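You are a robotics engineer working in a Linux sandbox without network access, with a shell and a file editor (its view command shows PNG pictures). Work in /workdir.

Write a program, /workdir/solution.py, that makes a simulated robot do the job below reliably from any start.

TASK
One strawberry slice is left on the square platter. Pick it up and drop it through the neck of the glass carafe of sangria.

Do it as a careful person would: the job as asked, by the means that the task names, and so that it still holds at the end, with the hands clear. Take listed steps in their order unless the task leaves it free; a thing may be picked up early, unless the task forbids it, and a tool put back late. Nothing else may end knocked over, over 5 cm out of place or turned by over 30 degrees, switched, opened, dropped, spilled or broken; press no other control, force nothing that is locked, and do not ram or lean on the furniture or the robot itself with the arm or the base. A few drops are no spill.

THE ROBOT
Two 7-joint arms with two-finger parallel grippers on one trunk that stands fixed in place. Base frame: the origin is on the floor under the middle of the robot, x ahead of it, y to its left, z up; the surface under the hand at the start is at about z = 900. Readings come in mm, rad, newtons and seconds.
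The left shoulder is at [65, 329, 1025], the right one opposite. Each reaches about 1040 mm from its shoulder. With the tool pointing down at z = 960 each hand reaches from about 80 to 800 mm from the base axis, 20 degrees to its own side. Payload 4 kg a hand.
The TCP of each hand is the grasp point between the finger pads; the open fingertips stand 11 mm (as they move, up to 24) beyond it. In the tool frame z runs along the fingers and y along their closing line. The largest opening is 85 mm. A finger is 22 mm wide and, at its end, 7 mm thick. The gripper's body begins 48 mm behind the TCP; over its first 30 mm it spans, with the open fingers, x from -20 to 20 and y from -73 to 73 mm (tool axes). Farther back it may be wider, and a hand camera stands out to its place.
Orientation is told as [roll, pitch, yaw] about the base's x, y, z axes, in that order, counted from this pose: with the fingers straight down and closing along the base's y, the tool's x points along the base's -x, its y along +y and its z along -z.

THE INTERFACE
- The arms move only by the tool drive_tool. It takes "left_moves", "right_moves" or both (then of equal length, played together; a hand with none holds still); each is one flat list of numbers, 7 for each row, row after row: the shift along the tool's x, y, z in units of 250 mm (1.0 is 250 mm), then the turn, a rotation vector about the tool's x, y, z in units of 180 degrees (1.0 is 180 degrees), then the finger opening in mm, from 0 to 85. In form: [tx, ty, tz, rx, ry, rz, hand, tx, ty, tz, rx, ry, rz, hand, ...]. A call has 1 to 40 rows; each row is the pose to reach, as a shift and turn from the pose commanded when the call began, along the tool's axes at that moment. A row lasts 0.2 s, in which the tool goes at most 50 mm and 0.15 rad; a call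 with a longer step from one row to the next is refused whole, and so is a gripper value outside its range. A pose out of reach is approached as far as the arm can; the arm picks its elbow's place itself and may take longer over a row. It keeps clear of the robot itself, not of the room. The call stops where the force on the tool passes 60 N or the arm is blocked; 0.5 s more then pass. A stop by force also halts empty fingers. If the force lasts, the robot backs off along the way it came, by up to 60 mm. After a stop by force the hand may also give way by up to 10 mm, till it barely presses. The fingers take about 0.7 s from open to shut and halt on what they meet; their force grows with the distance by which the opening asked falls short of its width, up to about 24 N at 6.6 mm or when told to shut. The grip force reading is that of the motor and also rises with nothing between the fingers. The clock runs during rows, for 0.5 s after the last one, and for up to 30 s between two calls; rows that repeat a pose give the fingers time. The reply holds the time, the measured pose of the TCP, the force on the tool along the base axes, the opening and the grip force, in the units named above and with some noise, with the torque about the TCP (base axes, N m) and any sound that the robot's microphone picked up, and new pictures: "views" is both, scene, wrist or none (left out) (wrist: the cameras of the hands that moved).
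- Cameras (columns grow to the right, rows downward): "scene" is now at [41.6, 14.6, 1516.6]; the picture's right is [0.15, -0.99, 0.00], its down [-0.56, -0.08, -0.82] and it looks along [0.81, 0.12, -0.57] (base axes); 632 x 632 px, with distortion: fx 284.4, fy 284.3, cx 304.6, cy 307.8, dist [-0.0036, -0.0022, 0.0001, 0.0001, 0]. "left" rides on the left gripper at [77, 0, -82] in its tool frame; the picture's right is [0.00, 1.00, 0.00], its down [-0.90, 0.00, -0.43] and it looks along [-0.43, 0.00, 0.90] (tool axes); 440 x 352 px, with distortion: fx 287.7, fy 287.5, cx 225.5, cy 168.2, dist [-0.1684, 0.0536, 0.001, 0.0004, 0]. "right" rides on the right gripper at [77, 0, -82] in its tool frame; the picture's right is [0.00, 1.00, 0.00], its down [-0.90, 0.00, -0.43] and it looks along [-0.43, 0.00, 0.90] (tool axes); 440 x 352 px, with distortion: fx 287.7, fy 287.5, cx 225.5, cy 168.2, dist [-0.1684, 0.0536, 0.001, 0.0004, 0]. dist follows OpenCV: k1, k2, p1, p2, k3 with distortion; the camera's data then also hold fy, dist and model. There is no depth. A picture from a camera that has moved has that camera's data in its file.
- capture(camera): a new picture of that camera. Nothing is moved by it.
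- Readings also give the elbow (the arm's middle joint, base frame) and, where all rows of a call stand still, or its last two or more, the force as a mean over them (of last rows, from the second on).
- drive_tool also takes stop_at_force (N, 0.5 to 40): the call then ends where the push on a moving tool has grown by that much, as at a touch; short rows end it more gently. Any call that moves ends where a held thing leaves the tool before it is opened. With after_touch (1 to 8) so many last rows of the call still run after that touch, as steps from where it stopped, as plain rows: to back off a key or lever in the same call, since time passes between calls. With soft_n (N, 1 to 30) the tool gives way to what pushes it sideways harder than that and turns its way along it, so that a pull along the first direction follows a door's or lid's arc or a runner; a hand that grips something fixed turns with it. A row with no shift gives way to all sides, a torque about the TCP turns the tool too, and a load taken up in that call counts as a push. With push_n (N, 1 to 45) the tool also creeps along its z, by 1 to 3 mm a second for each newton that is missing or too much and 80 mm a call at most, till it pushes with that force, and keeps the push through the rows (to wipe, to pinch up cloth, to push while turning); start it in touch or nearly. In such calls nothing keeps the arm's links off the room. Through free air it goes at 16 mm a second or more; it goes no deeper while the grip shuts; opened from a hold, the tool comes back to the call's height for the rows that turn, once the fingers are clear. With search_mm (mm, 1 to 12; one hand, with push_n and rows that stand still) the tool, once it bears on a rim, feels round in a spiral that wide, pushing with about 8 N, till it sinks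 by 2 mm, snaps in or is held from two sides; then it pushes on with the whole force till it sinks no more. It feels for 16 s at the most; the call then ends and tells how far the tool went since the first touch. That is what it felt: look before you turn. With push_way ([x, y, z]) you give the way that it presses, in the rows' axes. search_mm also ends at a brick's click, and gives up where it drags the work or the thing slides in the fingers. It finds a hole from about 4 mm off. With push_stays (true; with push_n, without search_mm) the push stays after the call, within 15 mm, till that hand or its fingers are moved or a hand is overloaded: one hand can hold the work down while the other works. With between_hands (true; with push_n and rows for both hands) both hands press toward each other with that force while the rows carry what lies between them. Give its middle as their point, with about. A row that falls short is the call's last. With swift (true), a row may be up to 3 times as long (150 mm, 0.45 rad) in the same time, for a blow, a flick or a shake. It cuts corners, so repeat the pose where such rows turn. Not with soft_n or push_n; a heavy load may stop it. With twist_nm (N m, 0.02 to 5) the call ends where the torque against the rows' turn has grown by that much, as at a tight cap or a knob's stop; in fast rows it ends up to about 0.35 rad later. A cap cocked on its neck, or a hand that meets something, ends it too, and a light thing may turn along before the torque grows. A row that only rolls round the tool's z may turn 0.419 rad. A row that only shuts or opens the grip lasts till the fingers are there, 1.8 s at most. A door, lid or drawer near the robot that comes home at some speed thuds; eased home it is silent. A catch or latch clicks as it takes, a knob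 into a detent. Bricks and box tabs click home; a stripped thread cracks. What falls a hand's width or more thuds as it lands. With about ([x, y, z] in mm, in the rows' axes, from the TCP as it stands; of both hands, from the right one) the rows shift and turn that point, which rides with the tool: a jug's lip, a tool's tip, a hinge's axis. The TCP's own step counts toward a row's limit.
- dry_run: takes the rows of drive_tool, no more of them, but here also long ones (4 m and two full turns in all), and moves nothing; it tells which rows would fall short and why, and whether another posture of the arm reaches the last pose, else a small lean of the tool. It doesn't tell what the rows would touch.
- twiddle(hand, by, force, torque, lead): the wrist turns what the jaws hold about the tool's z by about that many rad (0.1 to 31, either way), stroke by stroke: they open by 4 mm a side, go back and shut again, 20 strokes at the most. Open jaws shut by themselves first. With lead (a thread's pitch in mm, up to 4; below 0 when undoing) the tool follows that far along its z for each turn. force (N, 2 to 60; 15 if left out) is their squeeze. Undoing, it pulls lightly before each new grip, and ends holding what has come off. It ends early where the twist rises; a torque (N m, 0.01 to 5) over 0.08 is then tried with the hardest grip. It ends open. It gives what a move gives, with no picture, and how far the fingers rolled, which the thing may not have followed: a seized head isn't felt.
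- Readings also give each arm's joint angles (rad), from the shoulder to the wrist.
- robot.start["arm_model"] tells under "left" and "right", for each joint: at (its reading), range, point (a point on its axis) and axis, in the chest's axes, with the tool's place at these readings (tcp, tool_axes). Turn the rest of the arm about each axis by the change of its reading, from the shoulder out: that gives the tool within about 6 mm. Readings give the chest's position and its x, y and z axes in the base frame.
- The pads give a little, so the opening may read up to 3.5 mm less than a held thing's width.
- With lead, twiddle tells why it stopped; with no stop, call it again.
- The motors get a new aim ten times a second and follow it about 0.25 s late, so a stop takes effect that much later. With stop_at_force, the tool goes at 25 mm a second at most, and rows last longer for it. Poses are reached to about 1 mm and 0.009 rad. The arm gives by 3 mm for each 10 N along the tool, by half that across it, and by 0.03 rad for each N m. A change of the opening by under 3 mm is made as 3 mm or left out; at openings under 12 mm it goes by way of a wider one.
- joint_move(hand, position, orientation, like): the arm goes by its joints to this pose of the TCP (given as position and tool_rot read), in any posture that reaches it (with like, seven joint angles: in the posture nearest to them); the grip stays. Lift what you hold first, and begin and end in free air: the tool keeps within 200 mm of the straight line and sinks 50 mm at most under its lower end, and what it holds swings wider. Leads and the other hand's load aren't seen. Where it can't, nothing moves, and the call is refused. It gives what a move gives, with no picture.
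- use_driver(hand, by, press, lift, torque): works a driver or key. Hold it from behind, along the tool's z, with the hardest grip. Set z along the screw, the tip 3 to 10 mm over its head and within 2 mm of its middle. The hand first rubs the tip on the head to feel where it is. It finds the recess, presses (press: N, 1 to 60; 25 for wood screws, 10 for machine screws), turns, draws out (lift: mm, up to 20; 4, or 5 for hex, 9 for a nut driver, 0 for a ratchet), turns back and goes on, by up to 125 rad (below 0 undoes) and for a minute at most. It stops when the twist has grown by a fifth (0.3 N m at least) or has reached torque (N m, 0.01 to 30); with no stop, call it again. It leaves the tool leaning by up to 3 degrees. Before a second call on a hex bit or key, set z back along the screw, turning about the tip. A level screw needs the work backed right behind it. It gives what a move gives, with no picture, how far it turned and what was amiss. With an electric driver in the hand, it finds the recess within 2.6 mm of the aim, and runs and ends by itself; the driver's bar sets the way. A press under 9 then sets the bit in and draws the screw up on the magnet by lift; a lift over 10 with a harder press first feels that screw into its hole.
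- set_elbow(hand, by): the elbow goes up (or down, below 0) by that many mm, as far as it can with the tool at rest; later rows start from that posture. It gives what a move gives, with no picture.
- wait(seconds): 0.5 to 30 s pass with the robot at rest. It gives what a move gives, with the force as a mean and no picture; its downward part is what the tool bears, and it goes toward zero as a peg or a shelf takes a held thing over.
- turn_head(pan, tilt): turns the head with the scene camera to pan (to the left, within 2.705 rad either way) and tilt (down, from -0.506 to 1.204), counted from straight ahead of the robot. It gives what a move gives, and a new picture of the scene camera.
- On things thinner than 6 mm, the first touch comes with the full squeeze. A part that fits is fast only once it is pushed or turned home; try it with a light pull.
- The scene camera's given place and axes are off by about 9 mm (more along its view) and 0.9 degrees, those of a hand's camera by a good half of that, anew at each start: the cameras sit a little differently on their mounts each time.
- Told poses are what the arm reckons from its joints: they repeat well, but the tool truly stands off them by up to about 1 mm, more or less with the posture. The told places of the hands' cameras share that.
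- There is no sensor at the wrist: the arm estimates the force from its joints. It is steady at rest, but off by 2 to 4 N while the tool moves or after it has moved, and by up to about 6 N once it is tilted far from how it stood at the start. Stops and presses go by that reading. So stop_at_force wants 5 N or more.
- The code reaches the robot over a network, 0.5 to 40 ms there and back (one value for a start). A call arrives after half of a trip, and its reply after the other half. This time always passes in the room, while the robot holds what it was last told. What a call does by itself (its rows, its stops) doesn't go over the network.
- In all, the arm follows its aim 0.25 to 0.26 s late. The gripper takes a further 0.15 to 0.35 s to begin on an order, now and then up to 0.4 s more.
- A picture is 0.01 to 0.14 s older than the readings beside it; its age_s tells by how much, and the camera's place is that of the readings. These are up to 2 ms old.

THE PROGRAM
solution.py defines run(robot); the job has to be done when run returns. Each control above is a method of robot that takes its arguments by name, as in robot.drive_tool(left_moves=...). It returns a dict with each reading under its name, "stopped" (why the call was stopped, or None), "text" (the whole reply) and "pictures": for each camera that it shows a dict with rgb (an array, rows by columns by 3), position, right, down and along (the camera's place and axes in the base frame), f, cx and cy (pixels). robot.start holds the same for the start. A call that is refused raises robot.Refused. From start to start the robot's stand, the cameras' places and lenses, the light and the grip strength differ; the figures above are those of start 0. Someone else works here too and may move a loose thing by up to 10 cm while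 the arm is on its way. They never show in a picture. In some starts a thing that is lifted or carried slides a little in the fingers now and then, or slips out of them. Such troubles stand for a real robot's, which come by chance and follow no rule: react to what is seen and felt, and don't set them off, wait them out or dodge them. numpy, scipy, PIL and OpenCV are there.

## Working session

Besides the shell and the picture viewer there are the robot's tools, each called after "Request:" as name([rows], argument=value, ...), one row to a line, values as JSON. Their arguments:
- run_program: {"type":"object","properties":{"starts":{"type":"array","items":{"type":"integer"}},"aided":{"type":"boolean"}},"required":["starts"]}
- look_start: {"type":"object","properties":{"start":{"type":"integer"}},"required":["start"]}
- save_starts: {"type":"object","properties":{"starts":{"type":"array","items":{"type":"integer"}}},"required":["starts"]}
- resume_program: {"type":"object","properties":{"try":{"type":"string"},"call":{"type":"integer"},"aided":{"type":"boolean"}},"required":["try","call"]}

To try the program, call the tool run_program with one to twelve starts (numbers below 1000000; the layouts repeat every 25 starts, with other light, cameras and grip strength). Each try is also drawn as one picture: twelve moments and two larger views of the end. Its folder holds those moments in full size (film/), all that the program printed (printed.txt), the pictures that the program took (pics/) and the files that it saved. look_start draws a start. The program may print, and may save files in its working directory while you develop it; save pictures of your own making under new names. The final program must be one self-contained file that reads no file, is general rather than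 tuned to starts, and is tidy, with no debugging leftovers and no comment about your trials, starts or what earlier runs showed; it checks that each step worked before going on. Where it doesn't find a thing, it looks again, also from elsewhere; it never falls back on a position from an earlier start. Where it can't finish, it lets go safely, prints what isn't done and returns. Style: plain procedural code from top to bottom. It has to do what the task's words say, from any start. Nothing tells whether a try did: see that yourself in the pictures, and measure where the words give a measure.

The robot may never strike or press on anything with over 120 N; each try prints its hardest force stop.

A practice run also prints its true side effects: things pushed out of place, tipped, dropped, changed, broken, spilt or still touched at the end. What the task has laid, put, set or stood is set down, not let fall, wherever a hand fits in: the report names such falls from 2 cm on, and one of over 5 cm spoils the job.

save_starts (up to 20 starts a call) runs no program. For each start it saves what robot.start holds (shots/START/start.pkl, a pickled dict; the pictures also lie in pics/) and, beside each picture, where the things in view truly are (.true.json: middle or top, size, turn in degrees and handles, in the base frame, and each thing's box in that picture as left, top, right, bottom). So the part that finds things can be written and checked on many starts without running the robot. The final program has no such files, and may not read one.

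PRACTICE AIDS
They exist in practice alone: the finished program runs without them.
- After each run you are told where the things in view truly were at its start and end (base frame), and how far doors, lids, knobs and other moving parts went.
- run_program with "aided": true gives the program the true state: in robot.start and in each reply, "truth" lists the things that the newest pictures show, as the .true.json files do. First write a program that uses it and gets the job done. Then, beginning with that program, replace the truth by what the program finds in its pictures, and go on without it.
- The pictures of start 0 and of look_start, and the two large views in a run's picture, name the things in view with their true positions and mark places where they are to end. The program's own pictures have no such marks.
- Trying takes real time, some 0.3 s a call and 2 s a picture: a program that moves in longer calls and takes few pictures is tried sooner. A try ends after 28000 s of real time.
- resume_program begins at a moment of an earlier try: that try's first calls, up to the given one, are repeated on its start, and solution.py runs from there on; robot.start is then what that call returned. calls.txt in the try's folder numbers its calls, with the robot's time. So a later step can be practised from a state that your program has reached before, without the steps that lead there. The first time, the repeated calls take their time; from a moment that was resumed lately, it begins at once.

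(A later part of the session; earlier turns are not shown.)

Request:
run_program(starts=[0,1,3,4,5,6,7,8], aided=true)

```text
start 0: the program ran to its end; ended at 39 s after 20 calls; force stops 0; side effects: strawberry slice broken; picture: runs/006_start0/film.png
truly, at the start (base frame, mm): strawberry slice middle [420.0, 48.0, 911.0], turned -90.0 degrees; sangria carafe middle [660.0, 50.0, 1009.0], turned -90.0 degrees; red wine bottle middle [604.0, 370.0, 1049.0], turned -102.0 degrees; square platter middle [420.0, 50.0, 914.0], turned -90.0 degrees; brandy cap middle [725.0, -224.0, 1126.0], turned -137.0 degrees; brandy bottle middle [725.0, -224.0, 1017.0], turned -137.0 degrees; wooden spoon middle [552.0, 650.0, 908.0], turned 92.0 degrees; serving drawer middle [476.0, 115.0, 761.0], slid to 0.0 (shut 0.0, open 400.0)
truly, at the end (base frame, mm): strawberry slice middle [420.0, 48.0, 911.0], turned -90.0 degrees; sangria carafe middle [660.0, 50.0, 1009.0], turned -90.0 degrees; strawberry slice middle [657.0, 51.0, 1043.0], turned 28.0 degrees; strawberry slice middle [665.0, 43.0, 1036.0], turned 118.0 degrees; orange slice middle [658.0, 60.0, 1029.0], turned -52.0 degrees; strawberry slice middle [662.0, 84.0, 1021.0], turned -87.0 degrees; red wine bottle middle [604.0, 370.0, 1049.0], turned -102.0 degrees; apple wedge middle [693.0, 62.0, 1012.0], turned 46.0 degrees; square platter middle [420.0, 50.0, 914.0], turned -90.0 degrees; brandy bottle middle [725.0, -224.0, 1017.0], turned -137.0 degrees; wooden spoon middle [552.0, 650.0, 908.0], turned 92.0 degrees; serving drawer middle [476.0, 115.0, 761.0], slid to 0.0 (shut 0.0, open 400.0)
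truly, parts that move: serving drawer slides from 0 (shut) to 400 (open) mm: 0 at the start, 0 to 0 on the way, 0 at the end
3.0], 28.0, 3), ('strawberry slice', [665.0, 43.0, 1036.0], 118.0, 1), ('strawberry slice', [623.0, 27.0, 1023.0], 157.0, 2), ('strawberry slice', [662.0, 84.0, 1021.0], -87.0, 175), ('square platter', [420.0, 50.0, 914.0], -90.0, 0)]
go [ 649.9   43.6 1165. ] -> [ 649.4   43.4 1164.2] rot err 0.006 w 19.6 g 0.0 F [-0.5, -0.1, 0.6] None [-2.068, -0.829, -1.583, 0.997, -1.269, 1.407, 0.579] [200.2, -48.2, 1304.1] t 33.5
    carafe1165 [('strawberry slice', [420.0, 48.0, 911.0], -90.0, 0), ('sangria carafe', [660.0, 50.0, 1009.0], -90.0, 0), ('strawberry slice', [657.0, 51.0, 1043.0], 28.0, 3), ('strawberry slice', [665.0, 43.0, 1036.0], 118.0, 1), ('strawberry slice', [623.0, 27.0, 1023.0], 157.0, 2), ('strawberry slice', [662.0, 84.0, 1021.0], -87.0, 175), ('square platter', [420.0, 50.0, 914.0], -90.0, 0)]
go [ 649.9   43.6 1133. ] -> [ 649.2   43.8 1133.7] rot err 0.003 w 19.6 g 0.1 F [0.7, -0.2, 1.3] None [-2.026, -0.855, -1.587, 1.101, -1.288, 1.34, 0.632] [190.9, -36.0, 1296.2] t 34.5
    carafe1133 [('strawberry slice', [420.0, 48.0, 911.0], -90.0, 0), ('sangria carafe', [660.0, 50.0, 1009.0], -90.0, 0), ('strawberry slice', [657.0, 51.0, 1043.0], 28.0, 3), ('strawberry slice', [665.0, 43.0, 1036.0], 118.0, 1), ('strawberry slice', [623.0, 27.0, 1023.0], 157.0, 2), ('strawberry slice', [662.0, 84.0, 1021.0], -87.0, 175), ('square platter', [420.0, 50.0, 914.0], -90.0, 0)]
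    open [('strawberry slice', [420.0, 48.0, 911.0], -90.0, 0), ('sangria carafe', [660.0, 50.0, 1009.0], -90.0, 0), ('strawberry slice', [657.0, 51.0, 1043.0], 28.0, 3), ('strawberry slice', [665.0, 43.0, 1036.0], 118.0, 1), ('strawberry slice', [623.0, 27.0, 1023.0], 157.0, 2), ('strawberry slice', [662.0, 84.0, 1021.0], -87.0, 175), ('square platter', [420.0, 50.0, 914.0], -90.0, 0)]
go [ 649.9   43.6 1190. ] -> [ 650.2   43.8 1189.9] rot err 0.003 w 34.4 g 0.1 F [0.0, -0.2, -0.2] None [-2.105, -0.808, -1.585, 0.901, -1.253, 1.452, 0.515] [207.0, -58.0, 1310.9] t 37.3
go [ 533.5  -30.6 1200. ] -> [ 533.   -30.8 1199.9] rot err 0.007 w 34.4 g 0.0 F [-0.1, -0.4, 1.1] None [-1.686, -0.646, -1.314, 1.386, -1.094, 1.396, 0.747] [80.1, -73.1, 1357.1] t 38.9
    end [('strawberry slice', [420.0, 48.0, 911.0], -90.0, 0), ('sangria carafe', [660.0, 50.0, 1009.0], -90.0, 0), ('strawberry slice', [657.0, 51.0, 1043.0], 28.0, 3), ('strawberry slice', [665.0, 43.0, 1036.0], 118.0, 1), ('strawberry slice', [662.0, 84.0, 1021.0], -87.0, 175), ('square platter', [420.0, 50.0, 914.0], -90.0, 0)]

start 1: the program ran to its end; ended at 32 s after 20 calls; force stops 0; side effects: strawberry slice broken; picture: runs/006_start1/film.png
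truly, at the start (base frame, mm): strawberry slice middle [420.0, -52.0, 911.0], turned -90.0 degrees; sangria carafe middle [660.0, -50.0, 1009.0], turned -90.0 degrees; red wine bottle middle [604.0, 270.0, 1049.0], turned -102.0 degrees; brandy cap middle [725.0, -324.0, 1126.0], turned -137.0 degrees; square platter middle [420.0, -50.0, 914.0], turned -90.0 degrees; wooden spoon middle [552.0, 550.0, 908.0], turned 92.0 degrees; brandy bottle middle [725.0, -324.0, 1017.0], turned -137.0 degrees; apple wedge middle [700.0, 510.0, 911.0], turned 0.0 degrees; orange slice middle [664.0, 567.0, 909.0], turned 75.0 degrees; garnish dish middle [700.0, 550.0, 916.0], turned -90.0 degrees
truly, at the end (base frame, mm): strawberry slice middle [692.0, -15.0, 1024.0], turned 120.0 degrees; sangria carafe middle [660.0, -50.0, 1009.0], turned -90.0 degrees; strawberry slice middle [665.0, -56.0, 1036.0], turned 118.0 degrees; orange slice middle [659.0, -40.0, 1029.0], turned -52.0 degrees; red wine bottle middle [604.0, 270.0, 1049.0], turned -102.0 degrees; brandy cap middle [725.0, -324.0, 1126.0], turned -137.0 degrees; square platter middle [420.0, -50.0, 914.0], turned -90.0 degrees; brandy bottle middle [725.0, -324.0, 1017.0], turned -137.0 degrees; wooden spoon middle [552.0, 550.0, 908.0], turned 92.0 degrees; apple wedge middle [700.0, 510.0, 911.0], turned 0.0 degrees; orange slice middle [664.0, 567.0, 909.0], turned 75.0 degrees; garnish dish middle [700.0, 550.0, 916.0], turned -90.0 degrees
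truly, parts that move: serving drawer slides from 0 (shut) to 400 (open) mm: 0 at the start, 0 to 0 on the way, 0 at the end
one [1.258, 0.618, 1.581, 1.332, -1.005, 1.251, 0.646] [147.9, -97.1, 1364.1] t 25.1
    carafe1175 [('strawberry slice', [631.0, -64.0, 1157.0], -154.0, 37), ('sangria carafe', [660.0, -50.0, 1009.0], -90.0, 0), ('strawberry slice', [657.0, -49.0, 1043.0], 28.0, 3), ('strawberry slice', [665.0, -57.0, 1036.0], 118.0, 1), ('strawberry slice', [662.0, -16.0, 1021.0], -87.0, 175), ('square platter', [420.0, -50.0, 914.0], -90.0, 0)]
go [ 649.1  -55.1 1165. ] -> [ 649.1  -56.5 1166.1] rot err 0.002 w 19.6 g 0.1 F [-0.3, -0.4, -1.8] None [1.157, 0.677, 1.522, 1.244, -1.063, 1.267, 0.625] [178.0, -89.1, 1349.0] t 26.8
    carafe1165 [('strawberry slice', [661.0, -51.0, 1149.0], -154.0, 37), ('sangria carafe', [660.0, -50.0, 1009.0], -90.0, 0), ('strawberry slice', [657.0, -49.0, 1043.0], 28.0, 3), ('strawberry slice', [665.0, -57.0, 1036.0], 118.0, 1), ('strawberry slice', [623.0, -73.0, 1023.0], 157.0, 2), ('strawberry slice', [662.0, -16.0, 1021.0], -87.0, 175), ('square platter', [420.0, -50.0, 914.0], -90.0, 0)]
go [ 649.1  -55.1 1133. ] -> [ 648.8  -54.2 1132.6] rot err 0.007 w 19.6 g 0.0 F [1.2, -0.4, -0.9] None [1.187, 0.695, 1.501, 1.344, -1.084, 1.182, 0.668] [173.1, -80.0, 1344.0] t 27.8
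    carafe1133 [('strawberry slice', [661.0, -49.0, 1116.0], -155.0, 37), ('sangria carafe', [660.0, -50.0, 1009.0], -90.0, 0), ('strawberry slice', [657.0, -49.0, 1043.0], 28.0, 3), ('strawberry slice', [665.0, -57.0, 1036.0], 118.0, 1), ('strawberry slice', [623.0, -73.0, 1023.0], 157.0, 2), ('strawberry slice', [662.0, -16.0, 1021.0], -87.0, 175), ('square platter', [420.0, -50.0, 914.0], -90.0, 0)]
    open [('strawberry slice', [692.0, -15.0, 1024.0], 120.0, 5), ('sangria carafe', [660.0, -50.0, 1009.0], -90.0, 0), ('strawberry slice', [665.0, -56.0, 1036.0], 118.0, 1), ('strawberry slice', [628.0, -57.0, 1021.0], 64.0, 47), ('square platter', [420.0, -50.0, 914.0], -90.0, 0)]
go [ 649.1  -55.1 1190. ] -> [ 650.   -56.1 1190. ] rot err 0.003 w 34.4 g 0.0 F [0.0, -0.7, -2.4] None [1.133, 0.665, 1.529, 1.166, -1.047, 1.321, 0.581] [183.1, -95.0, 1352.0] t 30.8
go [ 524.2 -113.7 1200. ] -> [ 523.3 -113.5 1199.8] rot err 0.008 w 34.4 g 0.0 F [0.9, 0.7, -0.6] None [1.679, 0.485, 1.951, 1.567, -0.862, 1.243, 0.705] [51.9, -128.0, 1393.8] t 32.3
    end [('strawberry slice', [692.0, -15.0, 1024.0], 120.0, 4), ('sangria carafe', [660.0, -50.0, 1009.0], -90.0, 0), ('strawberry slice', [665.0, -56.0, 1036.0], 118.0, 1), ('square platter', [420.0, -50.0, 914.0], -90.0, 0)]

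start 3: the program ran to its end; ended at 30 s after 20 calls; force stops 0; side effects: none; picture: runs/006_start3/film.png
truly, at the start (base frame, mm): strawberry slice middle [420.0, 48.0, 911.0], turned -90.0 degrees; sangria carafe middle [660.0, 50.0, 1009.0], turned -90.0 degrees; red wine bottle middle [604.0, 370.0, 1049.0], turned -102.0 degrees; square platter middle [420.0, 50.0, 914.0], turned -90.0 degrees; brandy cap middle [725.0, -224.0, 1126.0], turned -137.0 degrees; brandy bottle middle [725.0, -224.0, 1017.0], turned -137.0 degrees; wooden spoon middle [552.0, 650.0, 908.0], turned 92.0 degrees; serving drawer middle [476.0, 115.0, 761.0], slid to 0.0 (shut 0.0, open 400.0)
truly, at the end (base frame, mm): strawberry slice middle [687.0, 87.0, 1024.0], turned 119.0 degrees; sangria carafe middle [660.0, 50.0, 1009.0], turned -90.0 degrees; strawberry slice middle [665.0, 43.0, 1036.0], turned 117.0 degrees; orange slice middle [658.0, 60.0, 1029.0], turned -52.0 degrees; red wine bottle middle [604.0, 370.0, 1049.0], turned -102.0 degrees; brandy cap middle [725.0, -224.0, 1126.0], turned -137.0 degrees; square platter middle [420.0, 50.0, 914.0], turned -90.0 degrees; brandy bottle middle [725.0, -224.0, 1017.0], turned -137.0 degrees; wooden spoon middle [552.0, 650.0, 908.0], turned 92.0 degrees; serving drawer middle [476.0, 115.0, 761.0], slid to 0.0 (shut 0.0, open 400.0)
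truly, parts that move: serving drawer slides from 0 (shut) to 400 (open) mm: 0 at the start, 0 to 0 on the way, 0 at the end
5.8 1175. ] -> [ 621.7   25.9 1174.3] rot err 0.005 w 20.5 g 3.2 F [-2.2, 0.4, -0.6] None [1.241, 0.717, 1.545, 1.164, -1.11, 1.319, 0.592] [162.1, -66.9, 1338.1] t 23.7
    carafe1175 [('strawberry slice', [632.0, 32.0, 1158.0], -149.0, 37), ('sangria carafe', [660.0, 50.0, 1009.0], -90.0, 0), ('strawberry slice', [657.0, 51.0, 1043.0], 28.0, 3), ('strawberry slice', [665.0, 43.0, 1036.0], 118.0, 1), ('strawberry slice', [662.0, 84.0, 1021.0], -87.0, 175), ('square platter', [420.0, 50.0, 914.0], -90.0, 0)]
go [ 649.9   43.6 1165. ] -> [ 649.8   44.3 1165.3] rot err 0.005 w 20.5 g 2.3 F [-1.7, 0.1, -1.4] None [1.14, 0.77, 1.475, 1.042, -1.143, 1.332, 0.545] [194.0, -63.9, 1322.0] t 24.6
    carafe1165 [('strawberry slice', [660.0, 51.0, 1148.0], -148.0, 36), ('sangria carafe', [660.0, 50.0, 1009.0], -90.0, 0), ('strawberry slice', [657.0, 51.0, 1043.0], 28.0, 3), ('strawberry slice', [623.0, 27.0, 1023.0], 157.0, 2), ('strawberry slice', [662.0, 84.0, 1021.0], -87.0, 175), ('square platter', [420.0, 50.0, 914.0], -90.0, 0)]
go [ 649.9   43.6 1133. ] -> [ 650.1   43.4 1131.9] rot err 0.004 w 20.5 g 2.8 F [-1.1, -0.2, -1.1] None [1.178, 0.794, 1.475, 1.155, -1.176, 1.262, 0.614] [187.0, -53.0, 1315.1] t 25.5
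    carafe1133 [('strawberry slice', [660.0, 50.0, 1115.0], -148.0, 37), ('sangria carafe', [660.0, 50.0, 1009.0], -90.0, 0), ('strawberry slice', [657.0, 51.0, 1043.0], 28.0, 3), ('strawberry slice', [665.0, 43.0, 1036.0], 118.0, 1), ('strawberry slice', [623.0, 27.0, 1023.0], 157.0, 2), ('strawberry slice', [662.0, 84.0, 1021.0], -87.0, 175), ('square platter', [420.0, 50.0, 914.0], -90.0, 0)]
    open [('strawberry slice', [687.0, 87.0, 1024.0], 119.0, 1), ('sangria carafe', [660.0, 50.0, 1009.0], -90.0, 0), ('strawberry slice', [665.0, 43.0, 1036.0], 117.0, 1), ('strawberry slice', [632.0, 45.0, 1027.0], 33.0, 34), ('square platter', [420.0, 50.0, 914.0], -90.0, 0)]
go [ 649.9   43.6 1190. ] -> [ 649.2   43.1 1190.3] rot err 0.005 w 33.9 g 0.1 F [-1.1, 1.5, -0.2] None [1.112, 0.763, 1.501, 0.956, -1.148, 1.396, 0.492] [200.9, -69.9, 1325.0] t 28.4
go [ 533.5  -30.6 1200. ] -> [ 534.2  -30.4 1198.8] rot err 0.008 w 33.9 g 0.0 F [-1.9, -0.9, -2.3] None [1.578, 0.562, 1.798, 1.443, -0.97, 1.295, 0.695] [71.0, -101.0, 1377.9] t 29.9
    end [('strawberry slice', [687.0, 87.0, 1024.0], 119.0, 1), ('sangria carafe', [660.0, 50.0, 1009.0], -90.0, 0), ('strawberry slice', [665.0, 43.0, 1036.0], 117.0, 1), ('square platter', [420.0, 50.0, 914.0], -90.0, 0)]

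start 4: the program ran to its end; ended at 31 s after 20 calls; force stops 0; side effects: strawberry slice broken; picture: runs/006_start4/film.png
truly, at the start (base frame, mm): strawberry slice middle [420.0, -52.0, 911.0], turned -90.0 degrees; sangria carafe middle [660.0, -50.0, 1009.0], turned -90.0 degrees; red wine bottle middle [604.0, 270.0, 1049.0], turned -102.0 degrees; brandy cap middle [725.0, -324.0, 1126.0], turned -137.0 degrees; square platter middle [420.0, -50.0, 914.0], turned -90.0 degrees; wooden spoon middle [552.0, 550.0, 908.0], turned 92.0 degrees; brandy bottle middle [725.0, -324.0, 1017.0], turned -137.0 degrees; apple wedge middle [700.0, 510.0, 911.0], turned 0.0 degrees; orange slice middle [664.0, 567.0, 909.0], turned 75.0 degrees; garnish dish middle [700.0, 550.0, 916.0], turned -90.0 degrees
truly, at the end (base frame, mm): strawberry slice middle [420.0, -52.0, 911.0], turned -90.0 degrees; sangria carafe middle [660.0, -50.0, 1009.0], turned -90.0 degrees; strawberry slice middle [657.0, -49.0, 1043.0], turned 28.0 degrees; strawberry slice middle [665.0, -57.0, 1036.0], turned 118.0 degrees; orange slice middle [658.0, -40.0, 1029.0], turned -52.0 degrees; strawberry slice middle [662.0, -16.0, 1021.0], turned -87.0 degrees; apple wedge middle [693.0, -38.0, 1012.0], turned 46.0 degrees; red wine bottle middle [604.0, 270.0, 1049.0], turned -102.0 degrees; brandy cap middle [725.0, -324.0, 1126.0], turned -137.0 degrees; square platter middle [420.0, -50.0, 914.0], turned -90.0 degrees; brandy bottle middle [725.0, -324.0, 1017.0], turned -137.0 degrees; wooden spoon middle [552.0, 550.0, 908.0], turned 92.0 degrees; apple wedge middle [700.0, 510.0, 911.0], turned 0.0 degrees; orange slice middle [664.0, 567.0,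 909.0], turned 75.0 degrees; garnish dish middle [700.0, 550.0, 916.0], turned -90.0 degrees
truly, parts that move: serving drawer slides from 0 (shut) to 400 (open) mm: 0 at the start, 0 to 0 on the way, 0 at the end
 ('strawberry slice', [665.0, -57.0, 1036.0], 118.0, 1), ('strawberry slice', [623.0, -73.0, 1023.0], 157.0, 2), ('strawberry slice', [662.0, -16.0, 1021.0], -87.0, 175), ('square platter', [420.0, -50.0, 914.0], -90.0, 0)]
go [ 649.1  -55.1 1165. ] -> [ 648.9  -54.  1165.4] rot err 0.007 w 18.7 g 0.0 F [0.0, 0.8, -0.7] None [1.161, 0.672, 1.511, 1.248, -1.056, 1.255, 0.625] [176.9, -90.1, 1350.1] t 25.1
    carafe1165 [('strawberry slice', [420.0, -52.0, 911.0], -90.0, 0), ('sangria carafe', [660.0, -50.0, 1009.0], -90.0, 0), ('strawberry slice', [657.0, -49.0, 1043.0], 28.0, 3), ('strawberry slice', [665.0, -57.0, 1036.0], 118.0, 1), ('strawberry slice', [623.0, -73.0, 1023.0], 157.0, 2), ('strawberry slice', [662.0, -16.0, 1021.0], -87.0, 175), ('square platter', [420.0, -50.0, 914.0], -90.0, 0)]
go [ 649.1  -55.1 1133. ] -> [ 649.   -55.  1133.4] rot err 0.006 w 18.7 g 0.0 F [-0.6, 0.3, 0.6] None [1.187, 0.7, 1.513, 1.346, -1.098, 1.19, 0.679] [174.2, -79.0, 1343.0] t 26.1
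    carafe1133 [('strawberry slice', [420.0, -52.0, 911.0], -90.0, 0), ('sangria carafe', [660.0, -50.0, 1009.0], -90.0, 0), ('strawberry slice', [657.0, -49.0, 1043.0], 28.0, 3), ('strawberry slice', [665.0, -57.0, 1036.0], 118.0, 1), ('strawberry slice', [623.0, -73.0, 1023.0], 157.0, 2), ('strawberry slice', [662.0, -16.0, 1021.0], -87.0, 175), ('square platter', [420.0, -50.0, 914.0], -90.0, 0)]
    open [('strawberry slice', [420.0, -52.0, 911.0], -90.0, 0), ('sangria carafe', [660.0, -50.0, 1009.0], -90.0, 0), ('strawberry slice', [657.0, -49.0, 1043.0], 28.0, 3), ('strawberry slice', [665.0, -57.0, 1036.0], 118.0, 1), ('strawberry slice', [623.0, -73.0, 1023.0], 157.0, 2), ('strawberry slice', [662.0, -16.0, 1021.0], -87.0, 175), ('square platter', [420.0, -50.0, 914.0], -90.0, 0)]
go [ 649.1  -55.1 1190. ] -> [ 649.3  -55.4 1190.5] rot err 0.002 w 33.7 g 0.0 F [0.1, -0.7, -0.6] None [1.136, 0.656, 1.513, 1.166, -1.03, 1.309, 0.571] [181.0, -98.1, 1354.0] t 28.9
go [ 524.2 -113.7 1200. ] -> [ 524.4 -115.  1199.4] rot err 0.008 w 33.7 g 0.1 F [0.5, 1.3, -0.6] None [1.669, 0.482, 1.943, 1.562, -0.859, 1.248, 0.709] [53.9, -128.9, 1394.9] t 30.6
    end [('strawberry slice', [420.0, -52.0, 911.0], -90.0, 0), ('sangria carafe', [660.0, -50.0, 1009.0], -90.0, 0), ('strawberry slice', [657.0, -49.0, 1043.0], 28.0, 3), ('strawberry slice', [665.0, -57.0, 1036.0], 118.0, 1), ('strawberry slice', [662.0, -16.0, 1021.0], -87.0, 175), ('square platter', [420.0, -50.0, 914.0], -90.0, 0)]

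start 5: the program ran to its end; ended at 31 s after 20 calls; force stops 0; side effects: none; picture: runs/006_start5/film.png
truly, at the start (base frame, mm): strawberry slice middle [420.0, -2.0, 911.0], turned -90.0 degrees; sangria carafe middle [660.0, 0.0, 1009.0], turned -90.0 degrees; red wine bottle middle [604.0, 320.0, 1049.0], turned -102.0 degrees; brandy cap middle [725.0, -274.0, 1126.0], turned -137.0 degrees; brandy bottle middle [725.0, -274.0, 1017.0], turned -137.0 degrees; wooden spoon middle [552.0, 600.0, 908.0], turned 92.0 degrees; square platter middle [420.0, 0.0, 914.0], turned -90.0 degrees
truly, at the end (base frame, mm): strawberry slice middle [696.0, 19.0, 1026.0], turned -151.0 degrees; sangria carafe middle [660.0, 0.0, 1009.0], turned -90.0 degrees; strawberry slice middle [665.0, -7.0, 1036.0], turned 117.0 degrees; orange slice middle [659.0, 10.0, 1029.0], turned -53.0 degrees; red wine bottle middle [604.0, 320.0, 1049.0], turned -102.0 degrees; brandy cap middle [725.0, -274.0, 1126.0], turned -137.0 degrees; square platter middle [420.0, 0.0, 914.0], turned -90.0 degrees; brandy bottle middle [725.0, -274.0, 1017.0], turned -137.0 degrees; wooden spoon middle [552.0, 600.0, 908.0], turned 92.0 degrees
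truly, parts that move: serving drawer slides from 0 (shut) to 400 (open) mm: 0 at the start, 0 to 0 on the way, 0 at the end
('square platter', [420.0, 0.0, 914.0], -90.0, 0)]
go [ 620.6  -21.8 1175. ] -> [ 621.9  -23.1 1174.8] rot err 0.007 w 20.4 g 2.6 F [-1.8, -0.1, -1.5] None [1.246, 0.677, 1.576, 1.246, -1.07, 1.302, 0.628] [157.0, -79.1, 1349.0] t 23.8
    carafe1175 [('strawberry slice', [632.0, -17.0, 1156.0], -158.0, 41), ('sangria carafe', [660.0, 0.0, 1009.0], -90.0, 0), ('strawberry slice', [657.0, 1.0, 1043.0], 28.0, 3), ('strawberry slice', [665.0, -7.0, 1036.0], 118.0, 1), ('strawberry slice', [662.0, 34.0, 1021.0], -87.0, 175), ('square platter', [420.0, 0.0, 914.0], -90.0, 0)]
go [ 649.5   -5.8 1165. ] -> [ 649.1   -4.7 1165.6] rot err 0.007 w 19.9 g 2.7 F [-2.2, -1.5, -2.4] None [1.164, 0.724, 1.508, 1.164, -1.11, 1.292, 0.599] [182.9, -73.9, 1336.0] t 24.9
    carafe1165 [('strawberry slice', [659.0, 1.0, 1147.0], -157.0, 42), ('sangria carafe', [660.0, 0.0, 1009.0], -90.0, 0), ('strawberry slice', [657.0, 1.0, 1043.0], 28.0, 3), ('strawberry slice', [623.0, -23.0, 1023.0], 157.0, 2), ('strawberry slice', [662.0, 34.0, 1021.0], -87.0, 175), ('square platter', [420.0, 0.0, 914.0], -90.0, 0)]
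go [ 649.5   -5.8 1133. ] -> [ 649.4   -5.7 1133.7] rot err 0.006 w 19.9 g 3.0 F [0.1, 0.8, -2.4] None [1.189, 0.75, 1.504, 1.255, -1.141, 1.236, 0.646] [178.9, -64.0, 1327.9] t 26.0
    carafe1133 [('strawberry slice', [659.0, 0.0, 1115.0], -158.0, 42), ('sangria carafe', [660.0, 0.0, 1009.0], -90.0, 0), ('strawberry slice', [657.0, 1.0, 1043.0], 28.0, 3), ('strawberry slice', [623.0, -23.0, 1023.0], 157.0, 2), ('strawberry slice', [662.0, 34.0, 1021.0], -87.0, 175), ('square platter', [420.0, 0.0, 914.0], -90.0, 0)]
    open [('strawberry slice', [696.0, 19.0, 1026.0], -151.0, 16), ('sangria carafe', [660.0, 0.0, 1009.0], -90.0, 0), ('strawberry slice', [665.0, -7.0, 1036.0], 117.0, 1), ('strawberry slice', [630.0, -5.0, 1024.0], 55.0, 44), ('square platter', [420.0, 0.0, 914.0], -90.0, 0)]
go [ 649.5   -5.8 1190. ] -> [ 649.    -5.7 1190.6] rot err 0.005 w 34.1 g 0.1 F [-1.0, 1.8, -3.3] None [1.136, 0.716, 1.527, 1.08, -1.108, 1.358, 0.555] [188.9, -79.9, 1337.9] t 28.9
go [ 528.7  -72.6 1200. ] -> [ 528.9  -72.  1200.1] rot err 0.003 w 33.6 g 0.1 F [-1.3, 0.5, -3.0] None [1.625, 0.52, 1.866, 1.501, -0.906, 1.272, 0.691] [62.1, -114.8, 1387.0] t 30.6
    end [('strawberry slice', [696.0, 19.0, 1026.0], -151.0, 16), ('sangria carafe', [660.0, 0.0, 1009.0], -90.0, 0), ('strawberry slice', [665.0, -7.0, 1036.0], 117.0, 1), ('square platter', [420.0, 0.0, 914.0], -90.0, 0)]

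start 6: the program ran to its end; ended at 30 s after 20 calls; force stops 0; side effects: none; picture: runs/006_start6/film.png
truly, at the start (base frame, mm): strawberry slice middle [420.0, 48.0, 911.0], turned -90.0 degrees; sangria carafe middle [660.0, 50.0, 1009.0], turned -90.0 degrees; red wine bottle middle [604.0, 370.0, 1049.0], turned -102.0 degrees; square platter middle [420.0, 50.0, 914.0], turned -90.0 degrees; brandy cap middle [725.0, -224.0, 1126.0], turned -137.0 degrees; brandy bottle middle [725.0, -224.0, 1017.0], turned -137.0 degrees; wooden spoon middle [552.0, 650.0, 908.0], turned 92.0 degrees; serving drawer middle [476.0, 115.0, 761.0], slid to 0.0 (shut 0.0, open 400.0)
truly, at the end (base frame, mm): strawberry slice middle [689.0, 87.0, 1024.0], turned 121.0 degrees; sangria carafe middle [660.0, 50.0, 1009.0], turned -90.0 degrees; strawberry slice middle [656.0, 52.0, 1042.0], turned 28.0 degrees; strawberry slice middle [665.0, 44.0, 1036.0], turned 118.0 degrees; orange slice middle [658.0, 60.0, 1028.0], turned -52.0 degrees; red wine bottle middle [604.0, 370.0, 1049.0], turned -102.0 degrees; brandy cap middle [725.0, -224.0, 1126.0], turned -137.0 degrees; square platter middle [420.0, 50.0, 914.0], turned -90.0 degrees; brandy bottle middle [725.0, -224.0, 1017.0], turned -137.0 degrees; wooden spoon middle [552.0, 650.0, 908.0], turned 92.0 degrees; serving drawer middle [476.0, 115.0, 761.0], slid to 0.0 (shut 0.0, open 400.0)
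truly, parts that move: serving drawer slides from 0 (shut) to 400 (open) mm: 0 at the start, 0 to 0 on the way, 0 at the end
07 w 19.6 g 3.6 F [0.4, 0.4, 0.0] None [1.234, 0.717, 1.539, 1.157, -1.107, 1.323, 0.586] [164.1, -67.9, 1337.9] t 23.8
    carafe1175 [('strawberry slice', [633.0, 32.0, 1156.0], -148.0, 37), ('sangria carafe', [660.0, 50.0, 1009.0], -90.0, 0), ('strawberry slice', [657.0, 51.0, 1043.0], 28.0, 3), ('strawberry slice', [665.0, 43.0, 1036.0], 118.0, 1), ('strawberry slice', [662.0, 84.0, 1021.0], -87.0, 175), ('square platter', [420.0, 50.0, 914.0], -90.0, 0)]
go [ 649.9   43.6 1165. ] -> [ 649.1   43.4 1165.5] rot err 0.005 w 19.6 g 3.7 F [-0.9, 1.1, -1.5] None [1.148, 0.778, 1.503, 1.049, -1.161, 1.34, 0.543] [193.0, -61.2, 1320.1] t 24.7
    carafe1165 [('strawberry slice', [660.0, 50.0, 1147.0], -148.0, 37), ('sangria carafe', [660.0, 50.0, 1009.0], -90.0, 0), ('strawberry slice', [657.0, 51.0, 1043.0], 28.0, 3), ('strawberry slice', [623.0, 27.0, 1023.0], 157.0, 2), ('strawberry slice', [662.0, 84.0, 1021.0], -87.0, 175), ('square platter', [420.0, 50.0, 914.0], -90.0, 0)]
go [ 649.9   43.6 1133. ] -> [ 650.1   44.1 1133.1] rot err 0.006 w 19.6 g 4.3 F [0.4, 0.6, -1.4] None [1.176, 0.792, 1.475, 1.152, -1.176, 1.264, 0.613] [187.0, -52.9, 1316.1] t 25.7
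    carafe1133 [('strawberry slice', [660.0, 51.0, 1115.0], -148.0, 37), ('sangria carafe', [660.0, 50.0, 1009.0], -90.0, 0), ('strawberry slice', [657.0, 51.0, 1043.0], 28.0, 3), ('strawberry slice', [623.0, 27.0, 1023.0], 157.0, 2), ('strawberry slice', [662.0, 84.0, 1021.0], -87.0, 175), ('square platter', [420.0, 50.0, 914.0], -90.0, 0)]
    open [('strawberry slice', [689.0, 87.0, 1024.0], 121.0, 6), ('sangria carafe', [660.0, 50.0, 1009.0], -90.0, 0), ('strawberry slice', [656.0, 52.0, 1042.0], 28.0, 5), ('strawberry slice', [665.0, 44.0, 1036.0], 118.0, 3), ('strawberry slice', [623.0, 27.0, 1023.0], 157.0, 2), ('square platter', [420.0, 50.0, 914.0], -90.0, 0)]
go [ 649.9   43.6 1190. ] -> [ 649.7   43.1 1190.2] rot err 0.002 w 34.0 g 0.1 F [-0.1, 0.5, -2.7] None [1.112, 0.759, 1.494, 0.96, -1.147, 1.389, 0.501] [199.9, -71.0, 1326.1] t 28.6
go [ 533.5  -30.6 1200. ] -> [ 532.7  -30.1 1199.8] rot err 0.009 w 34.0 g 0.1 F [1.4, 1.3, -1.7] None [1.583, 0.559, 1.799, 1.443, -0.967, 1.295, 0.695] [70.0, -102.1, 1378.0] t 30.1
    end [('strawberry slice', [689.0, 87.0, 1024.0], 121.0, 6), ('sangria carafe', [660.0, 50.0, 1009.0], -90.0, 0), ('strawberry slice', [656.0, 52.0, 1042.0], 28.0, 5), ('strawberry slice', [665.0, 44.0, 1036.0], 118.0, 3), ('square platter', [420.0, 50.0, 914.0], -90.0, 0)]

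start 7: the program ran to its end; ended at 31 s after 20 calls; force stops 0; side effects: none; picture: runs/006_start7/film.png
truly, at the start (base frame, mm): strawberry slice middle [420.0, -52.0, 911.0], turned -90.0 degrees; sangria carafe middle [660.0, -50.0, 1009.0], turned -90.0 degrees; red wine bottle middle [604.0, 270.0, 1049.0], turned -102.0 degrees; brandy cap middle [725.0, -324.0, 1126.0], turned -137.0 degrees; square platter middle [420.0, -50.0, 914.0], turned -90.0 degrees; wooden spoon middle [552.0, 550.0, 908.0], turned 92.0 degrees; brandy bottle middle [725.0, -324.0, 1017.0], turned -137.0 degrees; apple wedge middle [700.0, 510.0, 911.0], turned 0.0 degrees; orange slice middle [664.0, 567.0, 909.0], turned 75.0 degrees; garnish dish middle [700.0, 550.0, 916.0], turned -90.0 degrees
truly, at the end (base frame, mm): strawberry slice middle [694.0, -18.0, 1020.0], turned 106.0 degrees; sangria carafe middle [660.0, -50.0, 1009.0], turned -90.0 degrees; strawberry slice middle [665.0, -57.0, 1036.0], turned 117.0 degrees; orange slice middle [659.0, -40.0, 1029.0], turned -52.0 degrees; red wine bottle middle [604.0, 270.0, 1049.0], turned -102.0 degrees; brandy cap middle [725.0, -324.0, 1126.0], turned -137.0 degrees; square platter middle [420.0, -50.0, 914.0], turned -90.0 degrees; brandy bottle middle [725.0, -324.0, 1017.0], turned -137.0 degrees; wooden spoon middle [552.0, 550.0, 908.0], turned 92.0 degrees; apple wedge middle [700.0, 510.0, 911.0], turned 0.0 degrees; orange slice middle [664.0, 567.0, 909.0], turned 75.0 degrees; garnish dish middle [700.0, 550.0, 916.0], turned -90.0 degrees
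truly, parts that move: serving drawer slides from 0 (shut) to 400 (open) mm: 0 at the start, 0 to 0 on the way, 0 at the end
-68.5 1175.4] rot err 0.002 w 20.1 g 2.7 F [-0.8, 0.2, 1.7] None [1.26, 0.616, 1.583, 1.333, -1.007, 1.25, 0.644] [146.9, -96.9, 1365.0] t 24.8
    carafe1175 [('strawberry slice', [629.0, -64.0, 1158.0], -156.0, 37), ('sangria carafe', [660.0, -50.0, 1009.0], -90.0, 0), ('strawberry slice', [657.0, -49.0, 1043.0], 28.0, 3), ('strawberry slice', [665.0, -57.0, 1036.0], 118.0, 1), ('strawberry slice', [662.0, -16.0, 1021.0], -87.0, 175), ('square platter', [420.0, -50.0, 914.0], -90.0, 0)]
go [ 649.1  -55.1 1165. ] -> [ 649.3  -55.6 1165.4] rot err 0.003 w 20.1 g 2.8 F [-0.2, -0.1, 1.7] None [1.161, 0.679, 1.527, 1.25, -1.068, 1.265, 0.627] [177.9, -88.1, 1348.1] t 25.8
    carafe1165 [('strawberry slice', [660.0, -50.0, 1148.0], -156.0, 37), ('sangria carafe', [660.0, -50.0, 1009.0], -90.0, 0), ('strawberry slice', [657.0, -49.0, 1043.0], 28.0, 3), ('strawberry slice', [623.0, -73.0, 1023.0], 157.0, 2), ('strawberry slice', [662.0, -16.0, 1021.0], -87.0, 175), ('square platter', [420.0, -50.0, 914.0], -90.0, 0)]
go [ 649.1  -55.1 1133. ] -> [ 648.4  -54.4 1133. ] rot err 0.007 w 20.1 g 3.0 F [3.0, -0.9, 1.7] None [1.189, 0.696, 1.506, 1.346, -1.087, 1.183, 0.67] [173.0, -79.1, 1344.1] t 26.8
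    carafe1133 [('strawberry slice', [659.0, -49.0, 1115.0], -156.0, 37), ('sangria carafe', [660.0, -50.0, 1009.0], -90.0, 0), ('strawberry slice', [657.0, -49.0, 1043.0], 28.0, 3), ('strawberry slice', [665.0, -57.0, 1036.0], 118.0, 1), ('strawberry slice', [623.0, -73.0, 1023.0], 157.0, 2), ('strawberry slice', [662.0, -16.0, 1021.0], -87.0, 175), ('square platter', [420.0, -50.0, 914.0], -90.0, 0)]
    open [('strawberry slice', [694.0, -18.0, 1020.0], 106.0, 30), ('sangria carafe', [660.0, -50.0, 1009.0], -90.0, 0), ('strawberry slice', [665.0, -57.0, 1036.0], 117.0, 1), ('strawberry slice', [631.0, -55.0, 1025.0], 44.0, 42), ('square platter', [420.0, -50.0, 914.0], -90.0, 0)]
go [ 649.1  -55.1 1190. ] -> [ 649.6  -55.1 1189.9] rot err 0.003 w 33.6 g 0.1 F [2.0, -0.1, -0.5] None [1.131, 0.665, 1.525, 1.162, -1.045, 1.323, 0.578] [183.1, -95.2, 1352.1] t 29.6
go [ 524.2 -113.7 1200. ] -> [ 523.5 -113.7 1200.6] rot err 0.005 w 33.6 g 0.0 F [1.9, 0.3, 0.5] None [1.677, 0.483, 1.951, 1.564, -0.862, 1.246, 0.703] [53.0, -129.1, 1393.9] t 31.1
    end [('strawberry slice', [694.0, -18.0, 1020.0], 106.0, 30), ('sangria carafe', [660.0, -50.0, 1009.0], -90.0, 0), ('strawberry slice', [665.0, -57.0, 1036.0], 117.0, 1), ('square platter', [420.0, -50.0, 914.0], -90.0, 0)]

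start 8: the program ran to its end; ended at 30 s after 20 calls; force stops 0; side effects: none; picture: runs/006_start8/film.png
truly, at the start (base frame, mm): strawberry slice middle [420.0, -2.0, 911.0], turned -90.0 degrees; sangria carafe middle [660.0, 0.0, 1009.0], turned -90.0 degrees; red wine bottle middle [604.0, 320.0, 1049.0], turned -102.0 degrees; brandy cap middle [725.0, -274.0, 1126.0], turned -137.0 degrees; brandy bottle middle [725.0, -274.0, 1017.0], turned -137.0 degrees; wooden spoon middle [552.0, 600.0, 908.0], turned 92.0 degrees; square platter middle [420.0, 0.0, 914.0], turned -90.0 degrees
truly, at the end (base frame, mm): strawberry slice middle [687.0, 27.0, 1031.0], turned -29.0 degrees; sangria carafe middle [660.0, 0.0, 1009.0], turned -90.0 degrees; strawberry slice middle [654.0, 2.0, 1043.0], turned 30.0 degrees; strawberry slice middle [666.0, -6.0, 1036.0], turned 118.0 degrees; orange slice middle [659.0, 10.0, 1028.0], turned -53.0 degrees; red wine bottle middle [604.0, 320.0, 1049.0], turned -102.0 degrees; brandy cap middle [725.0, -274.0, 1126.0], turned -137.0 degrees; square platter middle [420.0, 0.0, 914.0], turned -90.0 degrees; brandy bottle middle [725.0, -274.0, 1017.0], turned -137.0 degrees; wooden spoon middle [552.0, 600.0, 908.0], turned 92.0 degrees
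truly, parts that move: serving drawer slides from 0 (shut) to 400 (open) mm: 0 at the start, 0 to 0 on the way, 0 at the end
58, 0.668, 1.571, 1.264, -1.066, 1.283, 0.63] [153.0, -80.0, 1351.1] t 23.7
    carafe1175 [('strawberry slice', [630.0, -15.0, 1157.0], -151.0, 37), ('sangria carafe', [660.0, 0.0, 1009.0], -90.0, 0), ('strawberry slice', [657.0, 1.0, 1043.0], 28.0, 3), ('strawberry slice', [665.0, -7.0, 1036.0], 118.0, 1), ('strawberry slice', [662.0, 34.0, 1021.0], -87.0, 175), ('square platter', [420.0, 0.0, 914.0], -90.0, 0)]
go [ 649.5   -5.8 1165. ] -> [ 649.6   -6.5 1165.3] rot err 0.004 w 20.0 g 3.7 F [-3.2, 3.1, 0.4] None [1.159, 0.731, 1.518, 1.155, -1.115, 1.307, 0.59] [185.0, -73.0, 1334.0] t 24.6
    carafe1165 [('strawberry slice', [659.0, -1.0, 1148.0], -146.0, 39), ('sangria carafe', [660.0, 0.0, 1009.0], -90.0, 0), ('strawberry slice', [657.0, 1.0, 1043.0], 28.0, 3), ('strawberry slice', [623.0, -23.0, 1023.0], 157.0, 2), ('strawberry slice', [662.0, 34.0, 1021.0], -87.0, 175), ('square platter', [420.0, 0.0, 914.0], -90.0, 0)]
go [ 649.5   -5.8 1133. ] -> [ 649.7   -5.7 1132.9] rot err 0.004 w 20.0 g 3.3 F [-0.9, 3.8, 0.6] None [1.187, 0.745, 1.494, 1.258, -1.136, 1.225, 0.649] [179.0, -65.0, 1330.1] t 25.6
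    carafe1133 [('strawberry slice', [659.0, 0.0, 1116.0], -145.0, 39), ('sangria carafe', [660.0, 0.0, 1009.0], -90.0, 0), ('strawberry slice', [657.0, 1.0, 1043.0], 28.0, 3), ('strawberry slice', [665.0, -7.0, 1036.0], 118.0, 1), ('strawberry slice', [623.0, -23.0, 1023.0], 157.0, 2), ('strawberry slice', [662.0, 34.0, 1021.0], -87.0, 175), ('square platter', [420.0, 0.0, 914.0], -90.0, 0)]
    open [('strawberry slice', [687.0, 27.0, 1031.0], -29.0, 92), ('sangria carafe', [660.0, 0.0, 1009.0], -90.0, 0), ('strawberry slice', [654.0, 2.0, 1043.0], 30.0, 26), ('strawberry slice', [666.0, -6.0, 1036.0], 118.0, 1), ('strawberry slice', [623.0, -23.0, 1023.0], 157.0, 2), ('square platter', [420.0, 0.0, 914.0], -90.0, 0)]
go [ 649.5   -5.8 1190. ] -> [ 648.9   -6.2 1190.3] rot err 0.009 w 34.3 g 0.1 F [-1.5, 2.0, -1.4] None [1.133, 0.714, 1.52, 1.073, -1.098, 1.361, 0.555] [188.8, -81.1, 1338.9] t 28.4
go [ 528.7  -72.6 1200. ] -> [ 528.7  -72.1 1199.8] rot err 0.006 w 34.3 g 0.2 F [-0.6, 2.0, 0.3] None [1.63, 0.524, 1.876, 1.51, -0.918, 1.271, 0.703] [61.0, -114.0, 1386.1] t 29.9
    end [('strawberry slice', [687.0, 27.0, 1031.0], -29.0, 92), ('sangria carafe', [660.0, 0.0, 1009.0], -90.0, 0), ('strawberry slice', [654.0, 2.0, 1043.0], 30.0, 26), ('strawberry slice', [666.0, -6.0, 1036.0], 118.0, 1), ('square platter', [420.0, 0.0, 914.0], -90.0, 0)]
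```

```bash
cd /workdir; for s in 0 1 3 4 5 6 7 8; do echo "== $s"; grep -v '^    ' runs/006_start$s/printed.txt | sed -n '4,10p' | sed -E 's/rot err [0-9.]+//; s/ (None|stopped in row [0-9]+).* t / \1 t /' | cut -c1-150; done; python3 - <<'E'
import cv2,glob,numpy as np
rows=[]
for s in (0,1,4,3):
    fs=sorted(glob.glob(f'runs/006_start{s}/pics/*_right.png'))
    rows.append(np.hstack([cv2.resize(cv2.imread(f)[150:330,130:310],None,fx=1.6,fy=1.6) for f in fs[3:7]]))
cv2.imwrite('z.png',np.vstack(rows))
E
```

```text
== 0
go [420.  48. 945.] -> [420.1  47.9 945.1]  w 42.4 g 0.1 F [0.1, -0.7, 0.5] None t 18.4
go [420.  48. 922.] -> [420.5  48.3 929.4]  w 42.4 g 0.0 F [0.4, -0.6, 1.3] stopped in row 11 t 21.0
go [420.5  48.3 931.9] -> [420.4  48.1 931.8]  w 42.4 g 0.1 F [0.2, -0.4, 1.6] None t 21.8
25 25.3 0.1 [0.3, -0.5, 0.4] [420.4, 48.2, 931.9]
22 22.4 0.2 [0.5, -0.4, 0.3] [420.4, 48.3, 931.9]
19 19.6 0.0 [0.1, -0.1, 0.8] [420.4, 48.2, 932.3]
go [420.4  48.1 971.8] -> [420.5  48.  971.9]  w 19.6 g 0.1 F [0.4, -0.2, -0.1] None t 27.8
== 1
go [420. -52. 945.] -> [420.8 -51.7 945.7]  w 42.4 g 0.0 F [-0.5, 1.0, 0.1] None t 9.4
go [420. -52. 922.] -> [419.2 -52.1 929.5]  w 42.4 g 0.1 F [0.2, 1.5, 0.5] stopped in row 11 t 12.2
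go [419.2 -52.1 932. ] -> [419.4 -51.9 931.6]  w 42.4 g 0.1 F [-0.2, 1.5, -1.0] None t 12.9
25 25.2 0.1 [0.0, 1.2, -1.1] [419.4, -52.0, 931.6]
22 22.8 0.2 [-0.1, 1.3, -0.9] [419.4, -52.0, 931.6]
19 23.2 1.6 [-0.1, 1.2, -1.1] [419.4, -51.9, 931.9]
go [419.4 -51.9 971.6] -> [419.1 -52.  972.1]  w 19.6 g 0.2 F [-1.3, 0.3, -0.8] None t 19.2
== 3
go [420.  48. 945.] -> [419.7  48.  945.1]  w 42.2 g 0.0 F [-1.9, -0.4, -0.1] None t 9.8
go [420.  48. 922.] -> [420.5  48.  929.5]  w 42.2 g 0.1 F [-1.4, -1.3, 1.6] stopped in row 11 t 12.6
go [420.5  48.  932. ] -> [420.6  48.2 931.6]  w 42.2 g 0.0 F [-0.5, -0.4, -0.5] None t 13.2
25 25.3 0.1 [-0.4, -0.4, -0.5] [420.6, 48.2, 931.6]
22 22.7 0.8 [-0.4, -0.5, -0.5] [420.6, 48.2, 931.7]
19 20.5 2.7 [-0.4, -0.5, -0.1] [420.5, 48.2, 931.8]
go [420.6  48.2 971.6] -> [420.5  48.3 972.2]  w 20.5 g 2.6 F [-0.6, -1.2, -0.2] None t 18.7
== 4
go [420. -52. 945.] -> [420.2 -51.7 945. ]  w 42.0 g 0.1 F [1.9, -0.2, 0.1] None t 9.7
go [420. -52. 922.] -> [420.5 -51.9 930. ]  w 42.0 g 0.0 F [-0.4, -1.2, 0.7] stopped in row 11 t 12.3
go [420.5 -51.9 932.5] -> [420.1 -52.3 932.1]  w 42.0 g 0.1 F [0.2, 0.1, 0.3] None t 13.0
25 24.9 0.0 [0.3, 0.1, 0.3] [420.1, -52.3, 932.1]
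22 22.4 0.4 [0.3, 0.1, 0.7] [420.1, -52.3, 932.3]
19 18.7 0.0 [0.2, 0.0, 0.3] [420.0, -52.4, 932.5]
go [420.1 -52.3 972.1] -> [420.5 -51.8 972.3]  w 18.7 g 0.0 F [0.9, -0.7, -1.1] None t 19.1
== 5
go [420.  -2. 945.] -> [419.7  -1.1 945.1]  w 42.5 g 0.1 F [0.4, -1.4, -2.2] None t 9.6
go [420.  -2. 922.] -> [420.8  -2.3 929.9]  w 42.5 g 0.1 F [-0.6, -0.9, -1.1] stopped in row 11 t 12.4
go [420.8  -2.3 932.4] -> [420.4  -2.1 932.4]  w 42.5 g 0.2 F [-0.3, -1.0, -2.8] None t 13.1
25 25.2 0.2 [-0.5, -1.2, -2.8] [420.3, -2.1, 932.4]
22 22.3 0.4 [-0.6, -1.2, -2.8] [420.4, -2.1, 932.5]
19 20.4 2.5 [-0.6, -1.2, -2.4] [420.3, -2.1, 932.7]
go [420.4  -2.1 972.4] -> [419.9  -2.7 972.2]  w 20.4 g 2.5 F [0.3, -2.5, -2.5] None t 18.7
== 6
go [420.  48. 945.] -> [419.9  48.2 944.6]  w 41.6 g 0.0 F [-1.1, -0.2, -1.0] None t 9.8
go [420.  48. 922.] -> [420.2  48.4 930.9]  w 42.0 g 0.1 F [-0.7, -0.1, -0.8] stopped in row 11 t 12.5
go [420.2  48.4 933.4] -> [420.1  48.2 933. ]  w 41.6 g 0.0 F [-0.6, 0.0, -1.3] None t 13.3
25 24.8 0.1 [-0.5, 0.0, -1.3] [420.1, 48.2, 933.0]
22 22.0 1.0 [-0.5, -0.1, -1.3] [420.1, 48.2, 933.1]
19 19.6 3.9 [-0.6, 0.0, -1.0] [420.1, 48.2, 933.2]
go [420.1  48.2 973. ] -> [420.3  47.9 973.4]  w 19.6 g 3.8 F [-0.2, -0.5, -1.9] None t 18.8
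== 7
go [420. -52. 945.] -> [420.3 -52.1 944.9]  w 42.0 g 0.0 F [-0.1, 1.0, 1.3] None t 10.6
go [420. -52. 922.] -> [419.8 -51.2 929.6]  w 42.0 g 0.0 F [0.0, 0.8, 3.0] stopped in row 11 t 13.3
go [419.8 -51.2 932.1] -> [419.9 -51.5 932. ]  w 42.0 g 0.0 F [-0.1, 1.3, 0.4] None t 14.0
25 24.9 0.1 [0.0, 1.3, 0.4] [419.9, -51.5, 932.0]
22 21.9 0.4 [0.0, 1.2, 0.4] [419.9, -51.5, 932.0]
19 20.4 2.8 [0.0, 1.3, 0.6] [419.9, -51.5, 932.2]
go [419.9 -51.5 972. ] -> [419.8 -51.6 971.7]  w 20.4 g 2.9 F [-0.4, 0.2, -0.3] None t 19.6
== 8
go [420.  -2. 945.] -> [419.5  -2.  945.1]  w 42.1 g 0.1 F [-0.3, 2.3, 1.2] None t 9.5
go [420.  -2. 922.] -> [419.7  -1.8 929.6]  w 42.1 g 0.1 F [-2.5, 2.5, 2.9] stopped in row 11 t 12.2
go [419.7  -1.8 932.1] -> [419.9  -2.  932. ]  w 42.1 g 0.1 F [-2.4, 3.0, 0.7] None t 13.0
25 24.7 0.1 [-2.2, 3.0, 0.6] [419.9, -2.0, 932.1]
22 22.4 1.2 [-2.1, 3.0, 0.8] [419.9, -2.0, 932.1]
19 20.0 3.8 [-2.4, 2.9, 1.4] [419.9, -2.0, 932.4]
go [419.9  -2.  972. ] -> [419.8  -2.2 972. ]  w 20.0 g 3.2 F [-1.7, 2.9, -1.0] None t 18.6
```

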